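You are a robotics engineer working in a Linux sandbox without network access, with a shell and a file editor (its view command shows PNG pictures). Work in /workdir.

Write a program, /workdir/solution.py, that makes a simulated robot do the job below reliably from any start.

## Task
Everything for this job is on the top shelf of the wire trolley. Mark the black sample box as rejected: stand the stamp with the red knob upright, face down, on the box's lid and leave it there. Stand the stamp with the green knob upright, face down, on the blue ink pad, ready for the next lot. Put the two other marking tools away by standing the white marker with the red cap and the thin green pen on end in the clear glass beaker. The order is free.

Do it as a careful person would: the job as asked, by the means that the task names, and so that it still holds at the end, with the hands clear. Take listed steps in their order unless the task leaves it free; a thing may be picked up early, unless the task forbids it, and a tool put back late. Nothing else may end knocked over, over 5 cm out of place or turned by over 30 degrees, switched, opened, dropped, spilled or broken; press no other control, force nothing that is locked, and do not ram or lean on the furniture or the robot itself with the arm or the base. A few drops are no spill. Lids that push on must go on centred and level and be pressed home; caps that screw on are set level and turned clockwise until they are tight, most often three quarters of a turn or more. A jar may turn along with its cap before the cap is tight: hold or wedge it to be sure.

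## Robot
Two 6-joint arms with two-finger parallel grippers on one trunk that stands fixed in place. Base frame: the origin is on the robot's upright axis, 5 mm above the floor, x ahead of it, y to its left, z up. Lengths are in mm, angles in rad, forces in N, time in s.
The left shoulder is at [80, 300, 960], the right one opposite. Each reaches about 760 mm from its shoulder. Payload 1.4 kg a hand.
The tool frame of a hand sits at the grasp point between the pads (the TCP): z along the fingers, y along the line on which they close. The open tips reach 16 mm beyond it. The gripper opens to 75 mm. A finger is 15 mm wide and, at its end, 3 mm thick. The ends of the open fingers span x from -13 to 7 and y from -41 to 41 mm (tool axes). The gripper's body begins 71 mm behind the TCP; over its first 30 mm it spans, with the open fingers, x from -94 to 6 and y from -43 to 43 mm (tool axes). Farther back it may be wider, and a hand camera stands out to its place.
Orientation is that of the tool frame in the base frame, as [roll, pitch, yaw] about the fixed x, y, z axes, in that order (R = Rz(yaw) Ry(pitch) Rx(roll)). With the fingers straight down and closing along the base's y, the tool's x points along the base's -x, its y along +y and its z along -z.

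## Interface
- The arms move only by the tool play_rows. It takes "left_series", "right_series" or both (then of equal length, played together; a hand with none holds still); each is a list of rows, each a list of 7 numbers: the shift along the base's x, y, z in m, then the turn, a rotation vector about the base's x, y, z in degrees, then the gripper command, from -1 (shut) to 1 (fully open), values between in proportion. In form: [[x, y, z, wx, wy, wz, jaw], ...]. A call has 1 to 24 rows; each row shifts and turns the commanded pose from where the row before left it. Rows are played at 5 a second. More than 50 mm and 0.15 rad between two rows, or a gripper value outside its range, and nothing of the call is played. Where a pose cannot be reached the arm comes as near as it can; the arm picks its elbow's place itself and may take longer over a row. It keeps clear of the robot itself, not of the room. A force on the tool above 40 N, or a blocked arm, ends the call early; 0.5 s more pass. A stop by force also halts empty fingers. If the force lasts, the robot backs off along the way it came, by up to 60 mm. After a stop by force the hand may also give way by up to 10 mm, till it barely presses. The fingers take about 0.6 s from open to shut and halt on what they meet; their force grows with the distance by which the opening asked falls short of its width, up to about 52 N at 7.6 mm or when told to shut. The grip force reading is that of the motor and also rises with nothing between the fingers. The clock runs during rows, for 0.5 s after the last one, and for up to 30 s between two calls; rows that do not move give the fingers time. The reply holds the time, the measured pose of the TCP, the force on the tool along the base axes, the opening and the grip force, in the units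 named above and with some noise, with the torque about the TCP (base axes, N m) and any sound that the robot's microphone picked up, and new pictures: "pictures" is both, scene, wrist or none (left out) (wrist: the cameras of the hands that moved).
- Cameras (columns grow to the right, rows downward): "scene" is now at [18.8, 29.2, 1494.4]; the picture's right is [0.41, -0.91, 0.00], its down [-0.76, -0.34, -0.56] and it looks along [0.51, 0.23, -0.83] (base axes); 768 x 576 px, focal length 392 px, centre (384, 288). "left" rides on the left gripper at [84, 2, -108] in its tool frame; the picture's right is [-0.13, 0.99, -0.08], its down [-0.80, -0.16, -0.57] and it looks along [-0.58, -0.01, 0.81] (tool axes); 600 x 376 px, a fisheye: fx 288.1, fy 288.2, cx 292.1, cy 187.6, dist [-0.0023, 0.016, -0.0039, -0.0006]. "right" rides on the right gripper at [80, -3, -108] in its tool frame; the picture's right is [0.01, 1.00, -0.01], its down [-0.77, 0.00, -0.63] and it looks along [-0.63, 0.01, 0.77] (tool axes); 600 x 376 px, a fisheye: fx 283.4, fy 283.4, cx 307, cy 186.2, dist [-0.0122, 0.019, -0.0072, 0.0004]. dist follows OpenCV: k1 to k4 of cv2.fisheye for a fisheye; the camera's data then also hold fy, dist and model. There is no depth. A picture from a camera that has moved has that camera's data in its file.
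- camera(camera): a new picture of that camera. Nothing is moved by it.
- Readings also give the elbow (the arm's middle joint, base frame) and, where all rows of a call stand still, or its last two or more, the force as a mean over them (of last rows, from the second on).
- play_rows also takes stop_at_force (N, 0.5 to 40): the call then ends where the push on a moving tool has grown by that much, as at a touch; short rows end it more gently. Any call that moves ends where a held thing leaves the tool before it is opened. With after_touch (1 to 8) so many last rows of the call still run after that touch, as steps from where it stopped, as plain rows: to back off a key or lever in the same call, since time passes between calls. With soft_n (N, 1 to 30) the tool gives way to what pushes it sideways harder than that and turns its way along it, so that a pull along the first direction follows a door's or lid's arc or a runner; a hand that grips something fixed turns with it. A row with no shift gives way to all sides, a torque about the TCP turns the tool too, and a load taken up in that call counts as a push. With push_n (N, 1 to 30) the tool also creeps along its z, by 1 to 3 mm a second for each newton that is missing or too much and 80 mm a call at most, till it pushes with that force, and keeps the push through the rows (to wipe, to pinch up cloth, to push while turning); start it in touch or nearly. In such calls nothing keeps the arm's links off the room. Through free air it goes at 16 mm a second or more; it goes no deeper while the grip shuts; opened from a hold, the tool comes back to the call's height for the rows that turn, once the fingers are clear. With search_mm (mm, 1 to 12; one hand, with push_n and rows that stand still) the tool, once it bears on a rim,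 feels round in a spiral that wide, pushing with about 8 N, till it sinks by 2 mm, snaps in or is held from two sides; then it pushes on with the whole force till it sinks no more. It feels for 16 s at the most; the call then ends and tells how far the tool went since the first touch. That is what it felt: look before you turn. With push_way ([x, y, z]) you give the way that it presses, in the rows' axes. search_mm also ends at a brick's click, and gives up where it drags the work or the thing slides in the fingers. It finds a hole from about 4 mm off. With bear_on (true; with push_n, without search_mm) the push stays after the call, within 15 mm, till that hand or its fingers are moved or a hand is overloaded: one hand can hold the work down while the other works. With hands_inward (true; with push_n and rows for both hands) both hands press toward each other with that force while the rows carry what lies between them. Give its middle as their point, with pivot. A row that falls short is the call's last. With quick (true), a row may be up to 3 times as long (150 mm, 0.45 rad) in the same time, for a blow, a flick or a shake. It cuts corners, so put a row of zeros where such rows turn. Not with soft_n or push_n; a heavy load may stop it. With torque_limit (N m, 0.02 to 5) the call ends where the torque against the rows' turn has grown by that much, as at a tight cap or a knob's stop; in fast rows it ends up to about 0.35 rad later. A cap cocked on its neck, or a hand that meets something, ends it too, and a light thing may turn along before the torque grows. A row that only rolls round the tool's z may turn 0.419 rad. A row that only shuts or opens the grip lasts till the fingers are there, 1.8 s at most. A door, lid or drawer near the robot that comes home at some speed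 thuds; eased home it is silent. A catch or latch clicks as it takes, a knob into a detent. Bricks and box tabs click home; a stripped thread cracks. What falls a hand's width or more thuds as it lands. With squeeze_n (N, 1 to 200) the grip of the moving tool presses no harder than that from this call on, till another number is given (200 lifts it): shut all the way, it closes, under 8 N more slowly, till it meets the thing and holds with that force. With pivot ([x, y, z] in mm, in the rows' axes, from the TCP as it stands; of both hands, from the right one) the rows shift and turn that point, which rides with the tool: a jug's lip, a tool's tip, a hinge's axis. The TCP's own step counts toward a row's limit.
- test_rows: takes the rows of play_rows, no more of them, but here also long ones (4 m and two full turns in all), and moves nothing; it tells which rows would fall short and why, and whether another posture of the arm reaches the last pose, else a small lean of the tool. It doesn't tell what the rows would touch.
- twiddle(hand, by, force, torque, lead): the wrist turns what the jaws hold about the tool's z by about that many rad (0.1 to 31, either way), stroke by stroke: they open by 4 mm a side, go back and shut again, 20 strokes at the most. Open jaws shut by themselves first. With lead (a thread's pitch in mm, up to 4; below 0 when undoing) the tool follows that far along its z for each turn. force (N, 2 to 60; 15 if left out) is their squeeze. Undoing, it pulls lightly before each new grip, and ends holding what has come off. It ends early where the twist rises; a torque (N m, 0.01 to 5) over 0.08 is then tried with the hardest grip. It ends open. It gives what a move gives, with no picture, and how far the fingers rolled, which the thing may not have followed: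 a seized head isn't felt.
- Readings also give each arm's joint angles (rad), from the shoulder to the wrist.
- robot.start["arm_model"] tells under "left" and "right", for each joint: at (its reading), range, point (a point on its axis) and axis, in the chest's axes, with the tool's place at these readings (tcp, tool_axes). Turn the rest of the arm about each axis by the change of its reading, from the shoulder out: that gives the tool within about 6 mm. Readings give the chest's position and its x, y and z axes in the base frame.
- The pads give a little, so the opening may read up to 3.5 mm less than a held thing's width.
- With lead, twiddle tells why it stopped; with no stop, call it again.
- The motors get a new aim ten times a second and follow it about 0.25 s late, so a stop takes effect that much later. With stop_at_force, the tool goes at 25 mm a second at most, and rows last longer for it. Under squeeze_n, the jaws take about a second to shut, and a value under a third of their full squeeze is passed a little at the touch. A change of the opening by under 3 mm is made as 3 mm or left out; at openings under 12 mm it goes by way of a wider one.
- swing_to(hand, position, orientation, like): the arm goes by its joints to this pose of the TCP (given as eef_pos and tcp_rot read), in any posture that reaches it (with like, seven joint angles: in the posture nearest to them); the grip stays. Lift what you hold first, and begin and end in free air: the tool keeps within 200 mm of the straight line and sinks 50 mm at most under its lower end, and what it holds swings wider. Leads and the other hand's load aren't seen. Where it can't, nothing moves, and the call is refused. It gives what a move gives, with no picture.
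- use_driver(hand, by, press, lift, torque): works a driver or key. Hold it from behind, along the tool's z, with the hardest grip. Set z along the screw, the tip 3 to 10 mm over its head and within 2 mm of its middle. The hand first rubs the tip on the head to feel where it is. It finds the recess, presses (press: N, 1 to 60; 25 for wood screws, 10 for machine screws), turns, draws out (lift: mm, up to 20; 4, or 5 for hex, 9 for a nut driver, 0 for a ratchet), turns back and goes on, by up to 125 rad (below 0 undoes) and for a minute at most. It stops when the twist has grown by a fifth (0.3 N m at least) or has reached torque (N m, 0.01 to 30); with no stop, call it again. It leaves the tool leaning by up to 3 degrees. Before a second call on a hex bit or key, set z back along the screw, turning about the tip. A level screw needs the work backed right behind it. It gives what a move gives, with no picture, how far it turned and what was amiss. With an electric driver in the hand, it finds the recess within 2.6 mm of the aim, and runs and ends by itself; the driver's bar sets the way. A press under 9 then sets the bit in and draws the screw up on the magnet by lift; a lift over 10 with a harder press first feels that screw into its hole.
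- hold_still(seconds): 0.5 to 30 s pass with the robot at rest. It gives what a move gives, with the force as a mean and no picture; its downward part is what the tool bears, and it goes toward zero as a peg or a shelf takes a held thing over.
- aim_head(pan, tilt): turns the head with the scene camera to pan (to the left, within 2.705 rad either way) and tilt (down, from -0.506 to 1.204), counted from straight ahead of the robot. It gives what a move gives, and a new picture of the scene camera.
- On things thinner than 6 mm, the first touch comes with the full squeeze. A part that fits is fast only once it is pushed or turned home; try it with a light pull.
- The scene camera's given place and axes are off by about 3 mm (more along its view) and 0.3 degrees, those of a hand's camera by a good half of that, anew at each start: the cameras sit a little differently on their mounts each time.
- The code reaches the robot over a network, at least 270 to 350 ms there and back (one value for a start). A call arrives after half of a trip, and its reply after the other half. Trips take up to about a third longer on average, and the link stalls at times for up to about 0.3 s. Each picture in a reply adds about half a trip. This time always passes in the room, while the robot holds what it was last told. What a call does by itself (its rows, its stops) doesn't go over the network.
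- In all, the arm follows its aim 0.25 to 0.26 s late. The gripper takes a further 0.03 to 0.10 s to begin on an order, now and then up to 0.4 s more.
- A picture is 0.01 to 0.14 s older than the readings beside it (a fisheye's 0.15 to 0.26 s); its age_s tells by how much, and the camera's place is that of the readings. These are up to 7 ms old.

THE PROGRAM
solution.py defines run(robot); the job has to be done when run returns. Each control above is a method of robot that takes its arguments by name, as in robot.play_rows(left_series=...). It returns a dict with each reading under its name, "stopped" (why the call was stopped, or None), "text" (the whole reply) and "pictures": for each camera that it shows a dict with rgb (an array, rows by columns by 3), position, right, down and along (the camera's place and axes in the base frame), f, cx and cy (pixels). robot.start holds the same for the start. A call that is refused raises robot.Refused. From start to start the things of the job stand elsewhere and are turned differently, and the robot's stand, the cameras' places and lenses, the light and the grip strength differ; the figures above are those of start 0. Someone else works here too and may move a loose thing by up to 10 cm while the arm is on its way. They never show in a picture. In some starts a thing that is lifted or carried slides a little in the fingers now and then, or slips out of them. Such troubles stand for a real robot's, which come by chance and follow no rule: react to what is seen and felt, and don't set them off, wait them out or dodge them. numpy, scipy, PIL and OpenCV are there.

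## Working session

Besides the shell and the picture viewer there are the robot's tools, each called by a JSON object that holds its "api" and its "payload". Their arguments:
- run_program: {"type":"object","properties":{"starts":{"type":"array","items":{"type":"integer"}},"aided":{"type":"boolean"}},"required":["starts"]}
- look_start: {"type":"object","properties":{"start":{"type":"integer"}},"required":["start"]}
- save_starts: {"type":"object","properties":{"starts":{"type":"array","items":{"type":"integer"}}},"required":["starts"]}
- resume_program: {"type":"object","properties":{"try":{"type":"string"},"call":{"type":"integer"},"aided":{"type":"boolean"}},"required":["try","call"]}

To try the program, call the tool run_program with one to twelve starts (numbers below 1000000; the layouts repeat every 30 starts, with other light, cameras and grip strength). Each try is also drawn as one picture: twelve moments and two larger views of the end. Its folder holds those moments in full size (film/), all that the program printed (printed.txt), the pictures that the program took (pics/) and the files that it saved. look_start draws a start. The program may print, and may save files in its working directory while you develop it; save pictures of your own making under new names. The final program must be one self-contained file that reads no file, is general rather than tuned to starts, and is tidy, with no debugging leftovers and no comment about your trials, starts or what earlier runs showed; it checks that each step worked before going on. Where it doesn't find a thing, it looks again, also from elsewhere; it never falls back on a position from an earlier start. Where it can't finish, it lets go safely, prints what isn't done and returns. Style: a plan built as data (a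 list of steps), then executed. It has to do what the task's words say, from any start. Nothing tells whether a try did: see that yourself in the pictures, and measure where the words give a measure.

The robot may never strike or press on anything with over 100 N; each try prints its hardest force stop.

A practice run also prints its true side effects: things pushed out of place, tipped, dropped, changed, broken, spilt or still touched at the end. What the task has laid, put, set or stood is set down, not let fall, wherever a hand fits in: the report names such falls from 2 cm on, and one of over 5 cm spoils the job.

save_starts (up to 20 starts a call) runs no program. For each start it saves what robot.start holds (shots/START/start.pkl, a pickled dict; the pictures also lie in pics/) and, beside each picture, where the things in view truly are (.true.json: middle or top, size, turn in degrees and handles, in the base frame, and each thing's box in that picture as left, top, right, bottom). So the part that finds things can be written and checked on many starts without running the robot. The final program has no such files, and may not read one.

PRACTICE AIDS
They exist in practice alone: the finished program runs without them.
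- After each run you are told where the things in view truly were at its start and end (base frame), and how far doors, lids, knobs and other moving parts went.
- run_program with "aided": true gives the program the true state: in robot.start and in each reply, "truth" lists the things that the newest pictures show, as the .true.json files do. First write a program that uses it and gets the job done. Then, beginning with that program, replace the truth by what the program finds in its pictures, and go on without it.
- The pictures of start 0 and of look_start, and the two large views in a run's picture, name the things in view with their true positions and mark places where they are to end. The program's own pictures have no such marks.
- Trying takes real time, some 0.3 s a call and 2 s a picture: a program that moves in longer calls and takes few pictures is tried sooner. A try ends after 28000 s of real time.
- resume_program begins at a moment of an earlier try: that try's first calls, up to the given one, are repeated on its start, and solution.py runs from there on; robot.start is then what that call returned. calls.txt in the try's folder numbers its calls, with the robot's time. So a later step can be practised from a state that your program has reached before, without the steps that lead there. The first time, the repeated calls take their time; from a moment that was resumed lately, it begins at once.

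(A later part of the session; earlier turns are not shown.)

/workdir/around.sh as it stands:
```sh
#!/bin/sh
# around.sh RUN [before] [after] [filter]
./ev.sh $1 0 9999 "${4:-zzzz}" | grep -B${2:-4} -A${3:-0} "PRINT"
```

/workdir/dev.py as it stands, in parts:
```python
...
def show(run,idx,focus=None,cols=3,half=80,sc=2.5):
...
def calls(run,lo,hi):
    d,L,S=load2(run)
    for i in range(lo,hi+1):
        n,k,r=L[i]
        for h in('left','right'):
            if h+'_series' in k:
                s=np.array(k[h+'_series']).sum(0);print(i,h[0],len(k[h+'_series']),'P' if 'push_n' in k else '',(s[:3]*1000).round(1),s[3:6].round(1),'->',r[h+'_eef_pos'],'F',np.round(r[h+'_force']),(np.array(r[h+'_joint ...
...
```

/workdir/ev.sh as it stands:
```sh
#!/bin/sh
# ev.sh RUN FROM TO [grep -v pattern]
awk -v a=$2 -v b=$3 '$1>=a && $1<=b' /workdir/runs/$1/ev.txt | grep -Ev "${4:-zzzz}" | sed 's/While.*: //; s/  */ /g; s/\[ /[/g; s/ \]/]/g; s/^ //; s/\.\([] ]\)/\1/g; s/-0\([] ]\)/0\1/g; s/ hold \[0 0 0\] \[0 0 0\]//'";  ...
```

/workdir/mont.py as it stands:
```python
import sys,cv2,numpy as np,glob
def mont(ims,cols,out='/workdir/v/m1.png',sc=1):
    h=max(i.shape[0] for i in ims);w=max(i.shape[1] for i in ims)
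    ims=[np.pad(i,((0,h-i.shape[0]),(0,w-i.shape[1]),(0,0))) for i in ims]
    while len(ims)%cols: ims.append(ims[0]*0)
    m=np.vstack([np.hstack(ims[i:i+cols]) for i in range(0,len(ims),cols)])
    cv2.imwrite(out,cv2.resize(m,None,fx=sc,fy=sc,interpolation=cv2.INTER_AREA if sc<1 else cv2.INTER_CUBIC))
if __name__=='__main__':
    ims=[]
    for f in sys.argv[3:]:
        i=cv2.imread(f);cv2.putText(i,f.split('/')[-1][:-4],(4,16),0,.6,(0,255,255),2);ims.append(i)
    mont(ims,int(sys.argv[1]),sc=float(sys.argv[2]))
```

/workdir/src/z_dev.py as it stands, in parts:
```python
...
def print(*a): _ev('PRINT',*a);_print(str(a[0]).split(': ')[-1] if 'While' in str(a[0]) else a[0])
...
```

```bash
cd /workdir && ./around.sh 015_start103 5 0 look | head -80; echo ------; ./around.sh 015_start107 5 0 look | head -40; cat dev.py | head -120; cat src/z_dev.py
```

```text
110 settle 3 [0.7 0.2 0.8] [-0.1 -0.3 0]
112 fix l [-0.3 0 -0.3] [0.2 -0.1 0]
113 fix r [0 0 0] [0 0 0]
114 sight [-0.4 0.8 0.5] [0 0 0]
115 settle 1 [0.2 -0.5 1.3] [-0.4 -0.4 0]
117 PRINT something is in the hands way.
--
182 PICK_UP 
183 fingers r 34 33.8
184 travel r [259 -181 663] y-35 t25
185 fix r [-1.7 1.2 -0.5] [0 0.4 -0.1]
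188 settle 2 [0.8 -2 0.8] [0 -0.2 -0.1]
190 PRINT something is in the hands way.
190 PICK_UP 
191 fingers r 34 33.8
192 travel r [264 -185 662] y144 t0
193 fix r [2.7 0.8 -3.5] [0.6 -1.4 -0.3]
195 settle 1 [0.1 0.7 0.1] [0.2 -0.3 0.4]
198 PRINT something is in the hands way.
------
55 travel l [588 3 702] y-48 t35
56 fix l [-0.4 3.8 1.4] [0.2 0 0.2]
58 settle 1 [0 1.5 -1.6] [0 -0.1 -0.2]
60 fix l [0.7 0.9 0.1] [0 -0.1 0.1]
66 settle 5 [-1 0.4 -1.4] [0.1 0.1 -0.1]
68 PRINT something is in the hands way.
--
89 fingers l 42 41.9
90 travel l [456 -1 663] y-3 t9
91 fix l [1.1 -0.9 -1.1] [-0.4 -1.2 0.1]
93 settle 1 [-0.6 2 -2.3] [0.3 0.3 0.2]
95 fix l [0.3 -0.5 -0.3] [0.4 0.2 -0.1]
96 PRINT the marker is no longer where it was.
import glob,pickle,sys,os
import numpy as np,cv2
from mont import mont
src=''.join(open(f).read() for f in sorted(glob.glob('/workdir/src/[a-y]_*.py')))
if open('/workdir/sol.py').read()!=src: open('/workdir/sol.tmp%d'%os.getpid(),'w').write(src);os.replace('/workdir/sol.tmp%d'%os.getpid(),'/workdir/sol.py')
from sol import *
import sol
SH={'reject stamp':stamp_shape('red'),'pass stamp':stamp_shape('green'),'marker pen':MARKER,'pen':PEN,'ink pad':PAD,'sample box':BOX,'lab beaker':BEAKER,'filled resin mould':MOULD}
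def true_things(T):
    out={}
    for n,t in T.items():
        if n not in SH: continue
        s=SH[n];c=np.array(t['centre']);th=Thing(n,s)
        if s in (MARKER,PEN): th.pose=shift(*c)@turn('z',t['yaw'])@turn('y',90)@shift(z=-s.height/2)
        else: th.pose=shift(c[0],c[1],t['foot_top_z'][0])@turn('z',t['yaw'])
        if s is BEAKER: th.pose=th.pose@shift(2,0,0)
        if s is BOX: th.stretch=np.array(t['size'])/[112,160,55]
        out[n]=th
    return out
def draw(pic,rgb,things,sc=1,col=(0,255,255)):
    im=cv2.resize((255*(rgb[...,::-1]/255.)**.75).astype('uint8'),None,fx=sc,fy=sc,interpolation=cv2.INTER_CUBIC)
    for t in things:
        if t.pose is None: continue
        if t.shape.parts: P=find_edges(pic,t,[a for a in things if a.pose is not None],2).points
        else: a=np.arange(24)*np.pi/12;P=place(t.pose,np.c_[35*np.cos(a),35*np.sin(a),94+0*a])
        for u in (pic.project(P)+.5)*sc-.5:
            if abs(u).max()<5000: cv2.circle(im,(int(u[0]*16),int(u[1]*16)),10,col,-1,cv2.LINE_AA,4)
    return im
def frames(pat):
    for f in sorted(glob.glob(pat)):
        L=pickle.load(open(f,'rb'));T={}
        for i,(n,k,r) in enumerate(L):
            T.update({t['name']:t for t in r.get('truth') or []})
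            for h,c in (r.get('pictures') or {}).items(): yield f.split('/')[-2],i,h,c,r,dict(T),L
NM={'sample box':'sample box','ink pad':'ink pad','red stamp':'reject stamp','green stamp':'pass stamp','beaker':'lab beaker','marker':'marker pen','pen':'pen','resin mould':'filled resin mould'}
def load2(run):
    d=glob.glob(f'/workdir/runs/{run}*')[0] if not os.path.isdir(f'/workdir/runs/{run}') else f'/workdir/runs/{run}'
    L,S=pickle.load(open(d+'/log2.pkl','rb'))
    for h in('scene','left','right'):
        FILES.update(zip([(d,i,h) for i,x in enumerate(L) if h in x[2]['pictures']],sorted(glob.glob(f'{d}/pics/*_{h}.png'))))
    return d,L,S
FILES={}
def rgb_of(d,i,h): return cv2.imread(FILES[d,i,h])[...,::-1].copy()
def snap(d,L,s):
    i,h,pose,screens,th=s;c=dict(L[i][2]['pictures'][h],rgb=rgb_of(d,i,h));p=Picture(c);p.pose=pose;p.screens=screens
    return p,c['rgb'],{n:Thing(n,SHAPES[n],*v) for n,v in th.items() if v[0] is not None}
def show(run,idx,focus=None,cols=3,half=80,sc=2.5):
    d,L,S=load2(run);ims=[]
    for s in S:
        if s[0] in idx:
            p,rgb,th=snap(d,L,s)
            if focus:
                k=sc*(2 if s[1]=='scene' else 1);im=draw(p,rgb,list(th.values()),k);u=(p.project(th[focus].middle)*k).astype(int).clip(0,np.array(im.shape[1::-1]));r=int(half*sc)
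                im=np.pad(im,((r,r),(r,r),(0,0)))[u[1]:u[1]+2*r,u[0]:u[0]+2*r].copy()
            else: im=draw(p,rgb,list(th.values()),1);im=im[100:476,84:684].copy() if s[1]=='scene' else im
            cv2.putText(im,f'{s[0]}{s[1][0]}',(4,16),0,.6,(0,255,255),2);ims.append(im)
    mont(ims,cols)
def tr(r,n): return next((t for t in r.get('truth') or [] if t['name']==NM[n]),None)
class Fake:
    def __init__(s,d,L):
        s.start=dict(L[0][2]);s.start['pictures']={h:dict(c,rgb=rgb_of(d,0,h)) for h,c in s.start['pictures'].items()}
    def aim_head(s,**k): pass
    def camera(s,camera): return {'pictures':{camera:s.pic}}
def scene_of(d,L):
    ro=Fake(d,L);sc=Scene(ro);i=next(i for i,x in enumerate(L) if x[0]=='camera');ro.pic=dict(L[i][2]['pictures']['scene'],rgb=rgb_of(d,i,'scene'));sc.find_trolley();return sc
def looks(d,L,S,lo=0,hi=9999):
    g=[]
    for s in S:
        g.append(s)
        if s[1]=='scene':
            if lo<=s[0]<=hi: x=[snap(d,L,a) for a in g];yield s[0],[a[0] for a in x],[a[1] for a in x],x[0][2]
            g=[]
def drift(run,every=5):
    d,L,S=load2(run);T={};k=0
    for s in S:
        T.update({t['name']:t for t in L[s[0]][2].get('truth') or []})
        if s[1]=='scene':
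            k+=1
            if k%every==1: print(s[0],' '.join('%s%d,%d'%(n[:2]+':',*(s[4][n][0][:2,3]-T[NM[n]]['centre'][:2]).round()) for n in('sample box','ink pad','beaker','green stamp','resin mould') if s[4][n][0] is not None and NM[n] in T))
def with_screens(p,im):
    import lib
    c=dict(f=p.focal[0],fy=p.focal[1],cx=p.centre[0],cy=p.centre[1]);c.update({} if p.fisheye is None else {'dist':p.fisheye})
    u,v=np.meshgrid(np.arange(0,p.size[0],2),np.arange(0,p.size[1],2));P=place(p.pose,2000*lib.ray_c(c,np.stack([u,v],-1)).reshape(-1,3))
    m=cv2.resize(p.shows(P).reshape(u.shape).astype('uint8'),tuple(p.size));cv2.drawContours(im,cv2.findContours(m,cv2.RETR_LIST,1)[0],-1,(255,0,255),1);return im
def jumps(run,lim=10):
    "where the map and the truth part"
    d,L,S=load2(run);T={};last={}
    for s in S:
        for j in range(max(0,s[0]-3),s[0]+1): T.update({t['name']:t for t in L[j][2].get('truth') or []})
        if s[1]=='scene':
            for n,v in s[4].items():
                if v[0] is None: continue
                m=Thing(n,SHAPES[n],*v).middle
                e=length((m-T[NM[n]]['centre'])[:2]) if NM[n] in T else -1
                if n in last and (length(m-last[n][0])>lim and not SHAPES[n].grips or (e>lim)!=(last[n][1]>lim)): print(run,s[0],n,m.round(),'axis',v[0][:3,2].round(1),'err %.0f'%e,v[2])
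                last[n]=m,e
def calls(run,lo,hi):
    d,L,S=load2(run)
    for i in range(lo,hi+1):
        n,k,r=L[i]
        for h in('left','right'):
            if h+'_series' in k:
                s=np.array(k[h+'_series']).sum(0);print(i,h[0],len(k[h+'_series']),'P' if 'push_n' in k else '',(s[:3]*1000).round(1),s[3:6].round(1),'->',r[h+'_eef_pos'],'F',np.round(r[h+'_force']),(np.array(r[h+'_joint angles'])/DEG).round(1),r[h+'_finger_gap'],r['stopped'] or '')
def crop(p,rgb,things,at,k=2.5,r=100,label=''):
    k*=2 if p.fisheye is None else 1;u=(p.project(np.array(at,float))*k).astype(int).clip(0)
    im=np.pad(draw(p,rgb,things,k),((r,2*r),(r,2*r),(0,0)))[u[1]:u[1]+2*r,u[0]:u[0]+2*r].copy()
    if im.shape[:2]!=(2*r,2*r): im=np.zeros((2*r,2*r,3),'uint8')
    cv2.putText(im,label,(4,16),0,.5,(0,255,255),1);return im
def moves(run,lim=2.5,names=('sample box','ink pad','beaker')):
    d,L,S=load2(run);T={};j0={}
    for j,x in enumerate(L):
        o=[]
        for n in names:
            t=tr(x[2],n)
            if t:
                c=np.array(t['centre'])
                if n in T and length(c-T[n])>lim: o.append('%s(%d)%s'%(n[:3],j0[n],(c-T[n]).round()))
                T[n]=c;j0[n]=j
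        if o: print(j,*o)

# DEV ONLY
import pickle as _pk, time as _tm, traceback as _tb
_LOG=[];_EV=[];_SNAP=[]
def _ev(*a): _EV.append('%3d '%(len(_LOG)-1)+' '.join(str(x) for x in a))
class _Rec:
    def __init__(s,r): s.r=r;s.start=r.start;s.Refused=r.Refused;s._add('start',{},r.start)
    def _add(s,n,k,r):
        r=dict(r);r['pictures']={h:{a:b for a,b in c.items() if a!='rgb'} for h,c in (r.get('pictures') or {}).items()};_LOG.append((n,k,r))
    def __getattr__(s,n):
        def f(**k):
            r=getattr(s.r,n)(**k);s._add(n,k,r)
            odd=[x for x in r if 'reach' in x or 'sound' in x or 'heard' in x]
            if odd or (r['stopped'] and 'stop_at_force' not in k): _ev('ODD',r['stopped'],[(x,r[x]) for x in odd])
            return r
        return f
def _desc(P): return '%s y%d t%d'%(P[:3,3].round(),heading(-P[:3,0]+P[:3,2]*.5),np.arctan2(-P[2,0],-P[2,2])/DEG)
def _wrap(cls,name,after):
    old=getattr(cls,name)
    def new(self,*a,**k):
        pre=after(self,a,k,None,None)
        r=old(self,*a,**k);after(self,a,k,pre,(r,));return r
    setattr(cls,name,new)
def _st(s): return '%s %s'%(s[:3].round(1),(s[3:]/DEG).round(1))
def _a(self,a,k,pre,r):
    if r is None: return a[0].pose,a[0].hold
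    _ev(' fix',a[0].side[0],_st(step_between(pre[0],a[0].pose)),*(['hold',_st(step_between(inverse(pre[1]),inverse(a[0].hold)))] if a[0].load else []));_PICS.append((len(_LOG)-1,a[0].side,r[0]))
_wrap(Scene,'hand_picture',_a)
_PICS=[]
_wrap(Scene,'head_picture',lambda s,a,k,p,r:r and _PICS.append((len(_LOG)-1,'scene',r[0])))
_wrap(Scene,'sight_load',lambda s,a,k,p,r:_ev(' sight',_st(step_between(p,a[0].pose))) if r else a[0].pose)
def _a(self,a,k,pre,r):
    if r is None: _PICS.clear();return
    ps=[p[2] for p in _PICS]
    def sc(t): return '/'.join('-' if m<0 else '%d'%(100*m) for m in (max(self.scores([p],t,self.resting()),default=-1) for p in ps)) if t.shape.parts and t in self.resting() else ''
    _ev('look',' '.join(n[:3]+('+' if t in r[0] else '.' if t.sure else '?')+sc(t) for n,t in self.things.items()),'rim',_RIM[-len(ps):])
    for i,h,p in _PICS: _SNAP.append((i,h,p.pose,p.screens,{n:(t.pose,t.stretch,t.sure) for n,t in self.things.items()}))
_wrap(Scene,'look',_a)
_RIM=[];_fr=rim_votes
def rim_votes(p,f,*a):
    P,v=_fr(p,f,*a);b=P[v.argmax()];_RIM.append('%d-%d@%d'%(100*v.max(),100*v[length(P-b)>16].max(),length(b-f[:3,3])));return P,v
_wrap(Arm,'touch_down',lambda s,a,k,p,r:_ev(' touch',len(_LOG)-p[0],'%.1f'%(s.pose[2,3]-a[0]),(s.pose[:2,3]-p[1][:2,3]).round(1)) if r else (len(_LOG),s.pose))
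for _n in('settle',):
    _wrap(Arm,_n,lambda s,a,k,p,r,n=_n:(len(_LOG)>p and _ev(' '+n,len(_LOG)-p,_st(step_between(a[0],s.pose)))) if r else len(_LOG))
_wrap(Arm,'set_fingers',lambda s,a,k,p,r:r and _ev(' fingers',s.side[0],a[0],s.gap))
_wrap(Job,'travel',lambda s,a,k,p,r:(len(_LOG)>p and _ev('travel',a[0].side[0],_desc(a[1]))) if r else len(_LOG))
for _n in('carry_out','pick_up','set_down','inspect'):
    _wrap(Job,_n,lambda s,a,k,p,r,n=_n:r or _ev(n.upper(),a[0] if n in('carry_out','inspect') else ''))
_print=print
def print(*a): _ev('PRINT',*a);_print(str(a[0]).split(': ')[-1] if 'While' in str(a[0]) else a[0])
_run=run
def run(robot):
    t=_tm.process_time();_LOG.clear();_EV.clear();_SNAP.clear()
    try: _run(_Rec(robot))
    except Exception: _ev(_tb.format_exc());raise
    finally:
        _ev('END cpu %.0f'%(_tm.process_time()-t),'t',[r['t'] for n,k,r in _LOG if 't' in r][-1])
        _pk.dump((_LOG,_SNAP),open('log2.pkl','wb'));open('ev.txt','w').write('\n'.join(_EV)+'\n')
```

```bash
cd /workdir && python3 -c "
from dev import *
calls('015_start103',108,124);print();calls('015_start103',184,210);print();calls('015_start107',56,76)
"; ./ev.sh 015_start103 117 135 look;  ./ev.sh 015_start103 198 225 look
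```

```text
108 l 1  [ -6.2  -3.4 -10.8] [ 1.2 -0.  -0.2] -> [501.6, -219.0, 838.9] F [-2.  3.  3.] [ 49.7  65.5   0.   81.5 -53.7  89.7  -1.9] 19.4 
109 l 1  [-0.7  2.2 -5.1] [0.6 0.2 0.4] -> [501.2, -218.5, 836.6] F [-0.  1.  2.] [ 49.7  65.8   0.   81.5 -53.8  89.7  -2.2] 19.4 
110 l 1  [-0.3  1.7 -2.8] [0.3 0.4 0.5] -> [501.6, -216.6, 834.6] F [ 4. -4. -1.] [ 49.7  65.7   0.   81.8 -53.9  90.1  -2.2] 19.4 
111 l 21 P [0. 0. 0.] [0. 0. 0.] -> [499.4, -215.3, 764.5] F [-5.  4.  5.] [ 49.8  77.    0.   76.3 -58.6  90.6  -2.2] 19.4 
115 l 1  [ 2.1 -2.1 -0. ] [-0.3  0.1 -0.3] -> [501.5, -218.0, 767.5] F [-4.  5.  4.] [ 49.8  77.4   0.   75.1 -58.6  90.2  -2.2] 19.4 
116 l 21 P [0. 0. 0.] [0. 0. 0.] -> [504.4, -222.3, 713.7] F [-2.  3.  5.] [ 49.8  89.9   0.   63.4 -60.8  90.3  -2.2] 19.4 
117 l 4 P [0. 0. 0.] [0. 0. 0.] -> [506.0, -223.9, 714.0] F [-1.  2.  4.] [ 49.8  91.    0.   61.9 -61.3  90.3  -2.2] 19.4 
118 r 5  [ 35.4 -77.9 -38.6] [-0.5  0.5  0.3] -> [472.5, -389.5, 951.0] F [-6.  3. -4.] [-10.9  33.6   0.   66.5  70.2  85.3 -32.8] 53.4 
122 l 12  [  2.8   3.  126. ] [ 1.2  2.3 29.9] -> [505.2, -212.7, 818.6] F [-4.  6.  3.] [ 57.4  71.8   0.   68.8 -42.5 127.4   2.9] 19.4 

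184 r 5  [-63.4  46.4  14.9] [-4.4 -7.3  0.6] -> [263.2, -171.1, 666.7] F [ 3.  0. -5.] [ 40.7  41.1   0.  145.3 -12.4 116.   73.1] 33.8 
187 r 1  [ 3.3 -2.8  0.1] [ 0.4 -1.   0.6] -> [267.3, -171.2, 667.1] F [ 1.  2. -3.] [ 40.3  41.1   0.  146.2 -15.1 116.2  71.9] 33.8 
188 r 1  [-0.8 -2.9 -1.1] [-0.1  0.3  0. ] -> [267.3, -176.1, 666.8] F [-1.  1. -2.] [ 39.4  41.1   0.  146.8 -15.8 116.1  71. ] 33.8 
189 r 15 P [0. 0. 0.] [0. 0. 0.] -> [268.3, -175.6, 655.2] F [-1.  0.  3.] [ 39.4  44.5   0.  146.  -18.7 116.1  70.9] 33.8 
190 r 11 P [0. 0. 0.] [0. 0. 0.] -> [267.9, -175.3, 645.2] F [-0.  0.  4.] [ 39.5  47.4   0.  145.2 -20.8 116.1  70.8] 33.8 
191 r 3  [0. 0. 0.] [0. 0. 0.] -> [268.7, -175.6, 644.7] F [-2.  0.  1.] [ 39.4  47.6   0.  145.  -20.8 116.1  70.8] 33.8 
192 r 24  [ 4.2 -0.5 20.5] [-24.   46.  172.9] -> [271.6, -180.1, 661.8] F [ 1. -1. -2.] [  41.1   43.6    0.   144.3   -7.7   92.2 -105.2] 33.8 
195 r 1  [-0.6  4.6  6.8] [-0.2  1.  -0.2] -> [271.5, -175.0, 668.5] F [-0. -2. -2.] [  41.8   41.8    0.   143.5   -4.5   91.8 -104.7] 33.8 
196 r 15 P [0. 0. 0.] [0. 0. 0.] -> [273.2, -172.8, 656.8] F [-0. -1.  2.] [  41.9   45.     0.   142.5   -7.2   91.8 -104.5] 33.8 
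197 r 11 P [0. 0. 0.] [0. 0. 0.] -> [273.6, -172.7, 645.5] F [-0. -1.  3.] [  41.9   48.2    0.   141.5   -9.2   91.8 -104.5] 33.8 
198 r 7 P [0. 0. 0.] [0. 0. 0.] -> [272.7, -172.9, 638.9] F [ 0. -0.  2.] [  42.    49.9    0.   141.1  -10.7   91.8 -104.4] 33.8 
199 r 3  [0. 0. 0.] [0. 0. 0.] -> [272.7, -172.9, 638.9] F [-0. -1.  3.] [  42.    49.9    0.   141.1  -10.7   91.8 -104.4] 33.8 
200 r 24  [ 29.2 -29.5  27.7] [  -3.4    1.5 -180.3] -> [297.5, -202.2, 661.6] F [-1.  1. -0.] [ 14.7  48.    0.  126.2   9.8  89.4  48.2] 33.8 
203 r 1  [ 5.3 -0.2 -0.1] [ 2.  -0.1 -0.3] -> [304.0, -202.4, 663.3] F [-1.  2. -1.] [ 13.2  48.    0.  125.5   9.8  87.5  47.2] 33.8 
204 r 15 P [0. 0. 0.] [0. 0. 0.] -> [305.9, -201.9, 647.6] F [-2.  0.  2.] [ 13.2  51.4   0.  124.4   7.2  87.5  47.2] 33.8 
205 r 10 P [0. 0. 0.] [0. 0. 0.] -> [305.8, -202.0, 635.0] F [-2. -0.  3.] [ 13.1  54.3   0.  123.5   5.2  87.5  47.2] 33.8 
206 r 6 P [0. 0. 0.] [0. 0. 0.] -> [306.8, -201.5, 627.6] F [-0.  1.  2.] [ 13.2  55.9   0.  122.7   4.3  87.5  47.2] 33.8 
207 r 3 P [0. 0. 0.] [0. 0. 0.] -> [306.6, -201.9, 624.4] F [-2.  0.  2.] [ 13.1  56.6   0.  122.4   3.9  87.5  47.2] 33.8 
208 r 2 P [0. 0. 0.] [0. 0. 0.] -> [306.3, -201.6, 622.5] F [-2.  0.  1.] [ 13.2  57.    0.  122.2   3.7  87.5  47.2] 33.8 

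58 l 2  [ -1.7  -5.2 -16.3] [0.2 0.7 0.5] -> [591.8, -7.6, 703.8] F [-14.   8.   4.] [ 28.2  77.3   0.   48.2  19.7  78.6 -18.3] 28.8 
59 l 10 P [0. 0. 0.] [0. 0. 0.] -> [591.4, -8.1, 674.1] F [-7.  4.  2.] [ 28.3  81.8   0.   45.9  17.6  78.6 -18.2] 28.8 
62 l 1  [-0.4 -1.9 -1.9] [0.  0.2 0. ] -> [593.7, -11.0, 672.5] F [-10.   6.   3.] [ 28.5  83.4   0.   43.   18.8  78.9 -17.7] 28.8 
63 l 1  [-2.7  1.  -0. ] [ 0.1  0.1 -0.3] -> [589.3, -9.0, 666.0] F [ 4. -1. -2.] [ 28.5  83.4   0.   44.4  18.   78.8 -17.7] 28.8 
64 l 1  [ 1.7 -1.   6.7] [-0.2 -0.5 -0.2] -> [589.0, -8.8, 665.8] F [14. -6. -7.] [ 28.5  83.3   0.   44.6  17.9  78.8 -17.9] 28.8 
65 l 1  [ 2.  -1.2  6.9] [-0.3 -0.4 -0.1] -> [588.8, -8.5, 668.4] F [ 8. -3. -4.] [ 28.5  82.6   0.   45.4  17.8  78.7 -18. ] 28.8 
66 l 1  [ 2.2 -1.5  4.3] [-0.2 -0.3 -0. ] -> [590.1, -9.6, 671.3] F [ 1. -1. -2.] [ 28.5  82.3   0.   45.4  17.7  78.7 -18.1] 28.8 
67 l 3 P [0. 0. 0.] [0. 0. 0.] -> [590.7, -9.8, 671.5] F [-4.  3.  0.] [ 28.5  82.4   0.   45.4  17.5  78.7 -18.1] 28.8 
68 l 3 P [0. 0. 0.] [0. 0. 0.] -> [596.9, -13.6, 676.4] F [-6.  2.  3.] [ 28.5  82.7   0.   44.2  16.9  78.7 -18.1] 28.8 
69 l 2  [-5.9  3.6 29.3] [0.7 1.4 0.1] -> [585.9, -7.0, 685.8] F [ 5. -3. -4.] [ 28.4  79.5   0.   47.5  19.6  78.6 -18. ] 28.8 
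72 l 2  [ 6.1 -2.5 20.9] [-0.6 -1.2  0.2] -> [594.0, -11.3, 710.5] F [ 7. -3. -3.] [ 28.5  77.1   0.   47.1  20.6  78.7 -18. ] 28.8 
73 l 1  [-2.   1.6 -4.1] [0.1 0.3 0.2] -> [591.7, -8.9, 707.7] F [ 6. -3. -4.] [ 28.4  77.1   0.   47.6  20.7  78.7 -18. ] 28.8 
74 l 11 P [0. 0. 0.] [0. 0. 0.] -> [593.1, -11.4, 687.1] F [0. 0. 0.] [ 28.5  80.4   0.   45.9  18.4  78.7 -18. ] 28.8 
75 l 4 P [0. 0. 0.] [0. 0. 0.] -> [593.5, -10.1, 675.5] F [-8.  4.  2.] [ 28.4  82.3   0.   44.8  17.9  78.7 -18. ] 28.8 
117 PRINT something is in the hands way.
117 SET_DOWN 
118 travel r [470 -397 955] y20 t9
119 fix l [-0.1 0.1 -0.5] [0.1 -0.1 0.1]
120 fix r [-0.6 -1.7 -0.3] [0.2 -0.3 0.2]
121 sight [2.4 0.9 -6.9] [0 0 0]
122 travel l [506 -219 833] y-21 t85
123 fix l [0.1 -0.1 -0.5] [0.2 -0.1 0]
124 fix r [-0.2 -2.4 0.3] [-0.2 0.2 -0.1]
125 sight [1.6 -4.2 -1.6] [0 0 0]
127 settle 2 [0.3 -0.5 0.9] [-0.1 -0.3 0]
130 fix l [-0.1 -0.1 -0.3] [0.2 0 0.1]
131 fix r [0 0 0] [0 0 0]
132 sight [0.7 1.7 -2.6] [0 0 0]
135 touch 3 2.2 [0.8 -1.6]
198 PRINT something is in the hands way.
198 PICK_UP 
199 fingers r 34 33.8
200 travel r [297 -208 662] y-36 t-4
201 fix r [-1.5 -0.3 3] [-1.3 0.2 0.4]
203 settle 1 [1.4 -0.1 -0.4] [0.1 -0.2 -0.3]
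209 fix r [0.1 -0.9 0] [0.1 -0.1 -0.1]
211 settle 1 [1.5 -0.2 -0.8] [-0.1 -0.3 -0.2]
217 touch 6 -1.4 [-1.3 -0.6]
218 fingers r 0 11.2
220 fix r [-0.4 -1.1 0.5] [0.2 0 -0.2] hold [0.3 3.1 -0.9] [-0.4 -0.2 1]
221 SET_DOWN 
222 travel r [356 -166 621] y39 t-5
223 fix r [5 -0.1 -2.1] [0.2 0.9 0.5]
225 settle 1 [2 1.4 -1.2] [0.6 -0.1 0.5]
```

```bash
cd /workdir && ./around.sh 015_start109 10 1 look | head -90
```

```text
122 travel l [290 370 970] y0 t0
123 fingers r 34 35.4
124 travel r [413 -197 655] y-4 t29
125 fix r [0.7 -3.6 -1.4] [0 -0.3 0.1]
127 settle 1 [2.3 0.1 1] [-0.1 -0.1 0]
130 fix r [0.2 -0.6 0.9] [0 0.1 0.1]
133 settle 2 [-0.9 -0.4 -1.3] [0 -0.3 -0.1]
137 touch 4 -2.6 [-1.4 -0.9]
138 fingers r 0 0.8
139 fingers r 34 33.8
139 PRINT the fingers missed the pen.
140 travel r [290 -370 970] y0 t0
141 PICK_UP 
142 fingers r 34 33.8
143 travel r [414 -197 655] y-4 t29
144 fix r [-0.5 0.1 0.3] [-0.1 -0.2 -0.1]
147 settle 2 [2.3 0.7 -0.1] [0 -0.3 -0.2]
150 fix r [-0.1 -0.3 0.4] [0 0.2 0]
153 settle 2 [-0.4 0.5 -0.5] [-0.1 -0.1 0.2]
157 touch 4 -2.6 [-3.5 -1.7]
158 fingers r 0 0.0
159 fingers r 34 34.0
159 PRINT the fingers missed the pen.
160 travel r [290 -370 970] y0 t0
161 PICK_UP 
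162 fingers r 34 34.0
163 travel r [417 -197 655] y-4 t29
164 fix r [-1 0.1 0.6] [0 0 -0.1]
166 settle 1 [-1.2 -0.7 -1] [-0.1 0 -0.3]
170 fix r [0.6 -0.2 0.4] [0 0.2 0]
175 touch 4 -2.1 [0.6 0.2]
176 fingers r 0 0.0
177 fingers r 34 34.0
177 PRINT the fingers missed the pen.
178 travel r [290 -370 970] y0 t0
179 PICK_UP 
180 fingers r 34 34.0
181 travel r [419 -195 655] y-4 t29
182 fix r [-2.8 0.5 0.4] [0 -0.1 0.1]
184 settle 1 [-1.6 -0.1 -1.6] [-0.2 0.3 0.1]
187 fix r [0.4 0.1 0.3] [0 0.2 0.3]
189 settle 1 [1.1 1.6 -0.7] [0.1 -0.3 -0.3]
193 touch 4 -1.5 [0.1 -0.4]
194 fingers r 0 0.0
195 fingers r 34 34.0
195 PRINT the fingers missed the pen.
196 travel r [290 -370 970] y0 t0
197 PICK_UP 
198 fingers r 34 34.0
199 travel r [425 -200 655] y11 t29
200 fix r [0.4 0.2 -0.6] [0 -0.2 -0.3]
202 settle 1 [-1.6 0.5 -0.9] [-0.1 0 -0.5]
205 fix r [-0.7 0 1.4] [-0.4 0.2 -0.1]
207 settle 1 [1.4 1.6 -0.1] [-0.1 -0.3 0.3]
210 touch 3 -1.6 [-0.7 -0.3]
211 fingers r 0 3.0
212 fingers r 34 34.0
212 PRINT the fingers missed the pen.
213 travel r [290 -370 970] y0 t0
```

```bash
cd /workdir && python3 -c "
from dev import *
calls('015_start109',125,139);print();calls('015_start103',127,137)
show('015_start109',[130,150,170,187,205],cols=3)
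"; ./ev.sh 015_start109 212 290 'look|fix|settle'; ls runs/015_start109 runs/015_start109/film
```

```text
127 r 1  [-3.4  4.8 -6.8] [-0.   0.5 -0.7] -> [407.0, -196.7, 661.7] F [-2. -1.  3.] [ 19.   48.2   0.  128.9 -24.2 100.4  19.8] 35.4 
128 r 15 P [0. 0. 0.] [0. 0. 0.] -> [406.0, -196.6, 623.6] F [-0. -1.  2.] [ 19.1  56.9   0.  125.8 -29.4 100.5  19.9] 35.4 
129 r 3 P [0. 0. 0.] [0. 0. 0.] -> [406.0, -196.2, 617.0] F [-1.  0.  3.] [ 19.1  58.3   0.  125.1 -30.2 100.5  19.9] 35.4 
132 r 1  [-2.2 -0.6 -4.1] [ 0.3 -0.4  0.4] -> [407.5, -196.3, 613.1] F [1. 0. 3.] [ 19.   59.5   0.  125.2 -32.4 100.3  19.7] 35.4 
133 r 1  [-4.1 -1.   0. ] [-0.1  0.5  0.3] -> [402.5, -197.7, 611.9] F [ 1.  0. -1.] [ 19.   59.5   0.  126.2 -33.1 100.2  19.6] 35.4 
134 r 5 P [0. 0. 0.] [0. 0. 0.] -> [400.1, -199.1, 601.2] F [-1. -0.  3.] [ 19.   61.8   0.  125.2 -34.2 100.3  19.5] 35.4 
135 r 2 P [0. 0. 0.] [0. 0. 0.] -> [400.2, -198.7, 597.2] F [-2. -0.  4.] [ 19.   62.8   0.  124.8 -34.6 100.3  19.5] 35.4 
136 r 2 P [0. 0. 0.] [0. 0. 0.] -> [400.6, -199.1, 594.0] F [-1.  0.  2.] [ 19.   63.5   0.  124.4 -35.  100.3  19.5] 35.4 
137 r 2 P [0. 0. 0.] [0. 0. 0.] -> [401.1, -198.6, 592.6] F [-2.  0.  7.] [ 19.   63.9   0.  124.1 -35.2 100.2  19.4] 35.1 
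138 r 3  [0. 0. 0.] [0. 0. 0.] -> [404.2, -196.3, 592.8] F [-1. -0.  3.] [ 19.1  64.    0.  123.7 -35.4 100.1  19.5] 0.8 
139 r 3  [0. 0. 0.] [0. 0. 0.] -> [404.8, -196.6, 593.0] F [-1.  0.  3.] [ 19.   64.    0.  123.7 -35.6 100.   19.5] 33.8 

127 l 1  [ 1.3  0.3 12.1] [-0.6 -1.1  0.1] -> [499.9, -214.9, 841.9] F [ 0. -1. -1.] [ 58.3  69.6   0.   71.4 -47.3 128.6   0.4] 19.4 
128 l 21 P [0. 0. 0.] [0. 0. 0.] -> [500.2, -216.5, 792.1] F [-3.  4.  4.] [ 58.3  78.7   0.   66.3 -52.2 128.7   0.4] 19.4 
129 l 6 P [0. 0. 0.] [0. 0. 0.] -> [500.1, -216.5, 775.3] F [-3.  5.  4.] [ 58.4  81.8   0.   63.9 -53.  128.7   0.4] 19.4 
133 l 20 P [0. 0. 0.] [0. 0. 0.] -> [500.1, -217.1, 715.0] F [-3.  6.  6.] [ 58.4  95.    0.   51.3 -54.1 128.7   0.4] 19.4 
134 l 1 P [0. 0. 0.] [0. 0. 0.] -> [500.6, -217.6, 713.9] F [-4.  8.  7.] [ 58.4  95.5   0.   50.5 -54.1 128.7   0.4] 19.4 
135 l 1 P [0. 0. 0.] [0. 0. 0.] -> [500.7, -218.1, 713.9] F [-3.  6.  4.] [ 58.4  95.7   0.   50.1 -54.1 128.7   0.4] 19.4 
212 fingers r 34 34.0
212 PRINT the fingers missed the pen.
213 travel r [290 -370 970] y0 t0
214 PICK_UP 
215 fingers r 34 34.0
216 travel r [497 -181 655] y12 t15
226 touch 3 -1.8 [0.7 -0.2]
227 fingers r 0 8.9
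230 SET_DOWN 
231 travel r [458 -208 613] y-52 t15
241 touch 4 -0.5 [1.2 -0.1]
242 fingers r 34 33.8
245 PICK_UP 
246 fingers r 34 33.8
247 travel r [481 -240 655] y-52 t-10
257 touch 3 -1.6 [1.6 -0.4]
258 fingers r 0 8.4
261 SET_DOWN 
262 travel l [478 23 850] y0 t20
265 sight [2.5 -3 -1.3] [0 0 0]
267 travel r [621 -225 824] y9 t69
270 sight [-2.5 -0.8 5.8] [0 0 0]
275 sight [-5.9 -4.4 10.4] [0 0 0]
278 touch 2 8.5 [8.5 0.8]
281 sight [-3.3 -0.5 -1.7] [0 0 0]
282 fingers r 34 34.3
287 travel l [290 370 970] y0 t0
288 travel r [290 -370 970] y0 t0
289 END cpu 105 t 533.7
runs/015_start109:
calls.txt
ev.txt
film
film.png
log2.pkl
pics
printed.txt
solution.py

runs/015_start109/film:
00_0s.png
01_49s.png
02_77s.png
03_136s.png
04_183s.png
05_272s.png
06_311s.png
07_382s.png
08_429s.png
09_487s.png
10_516s.png
11_534s.png
```

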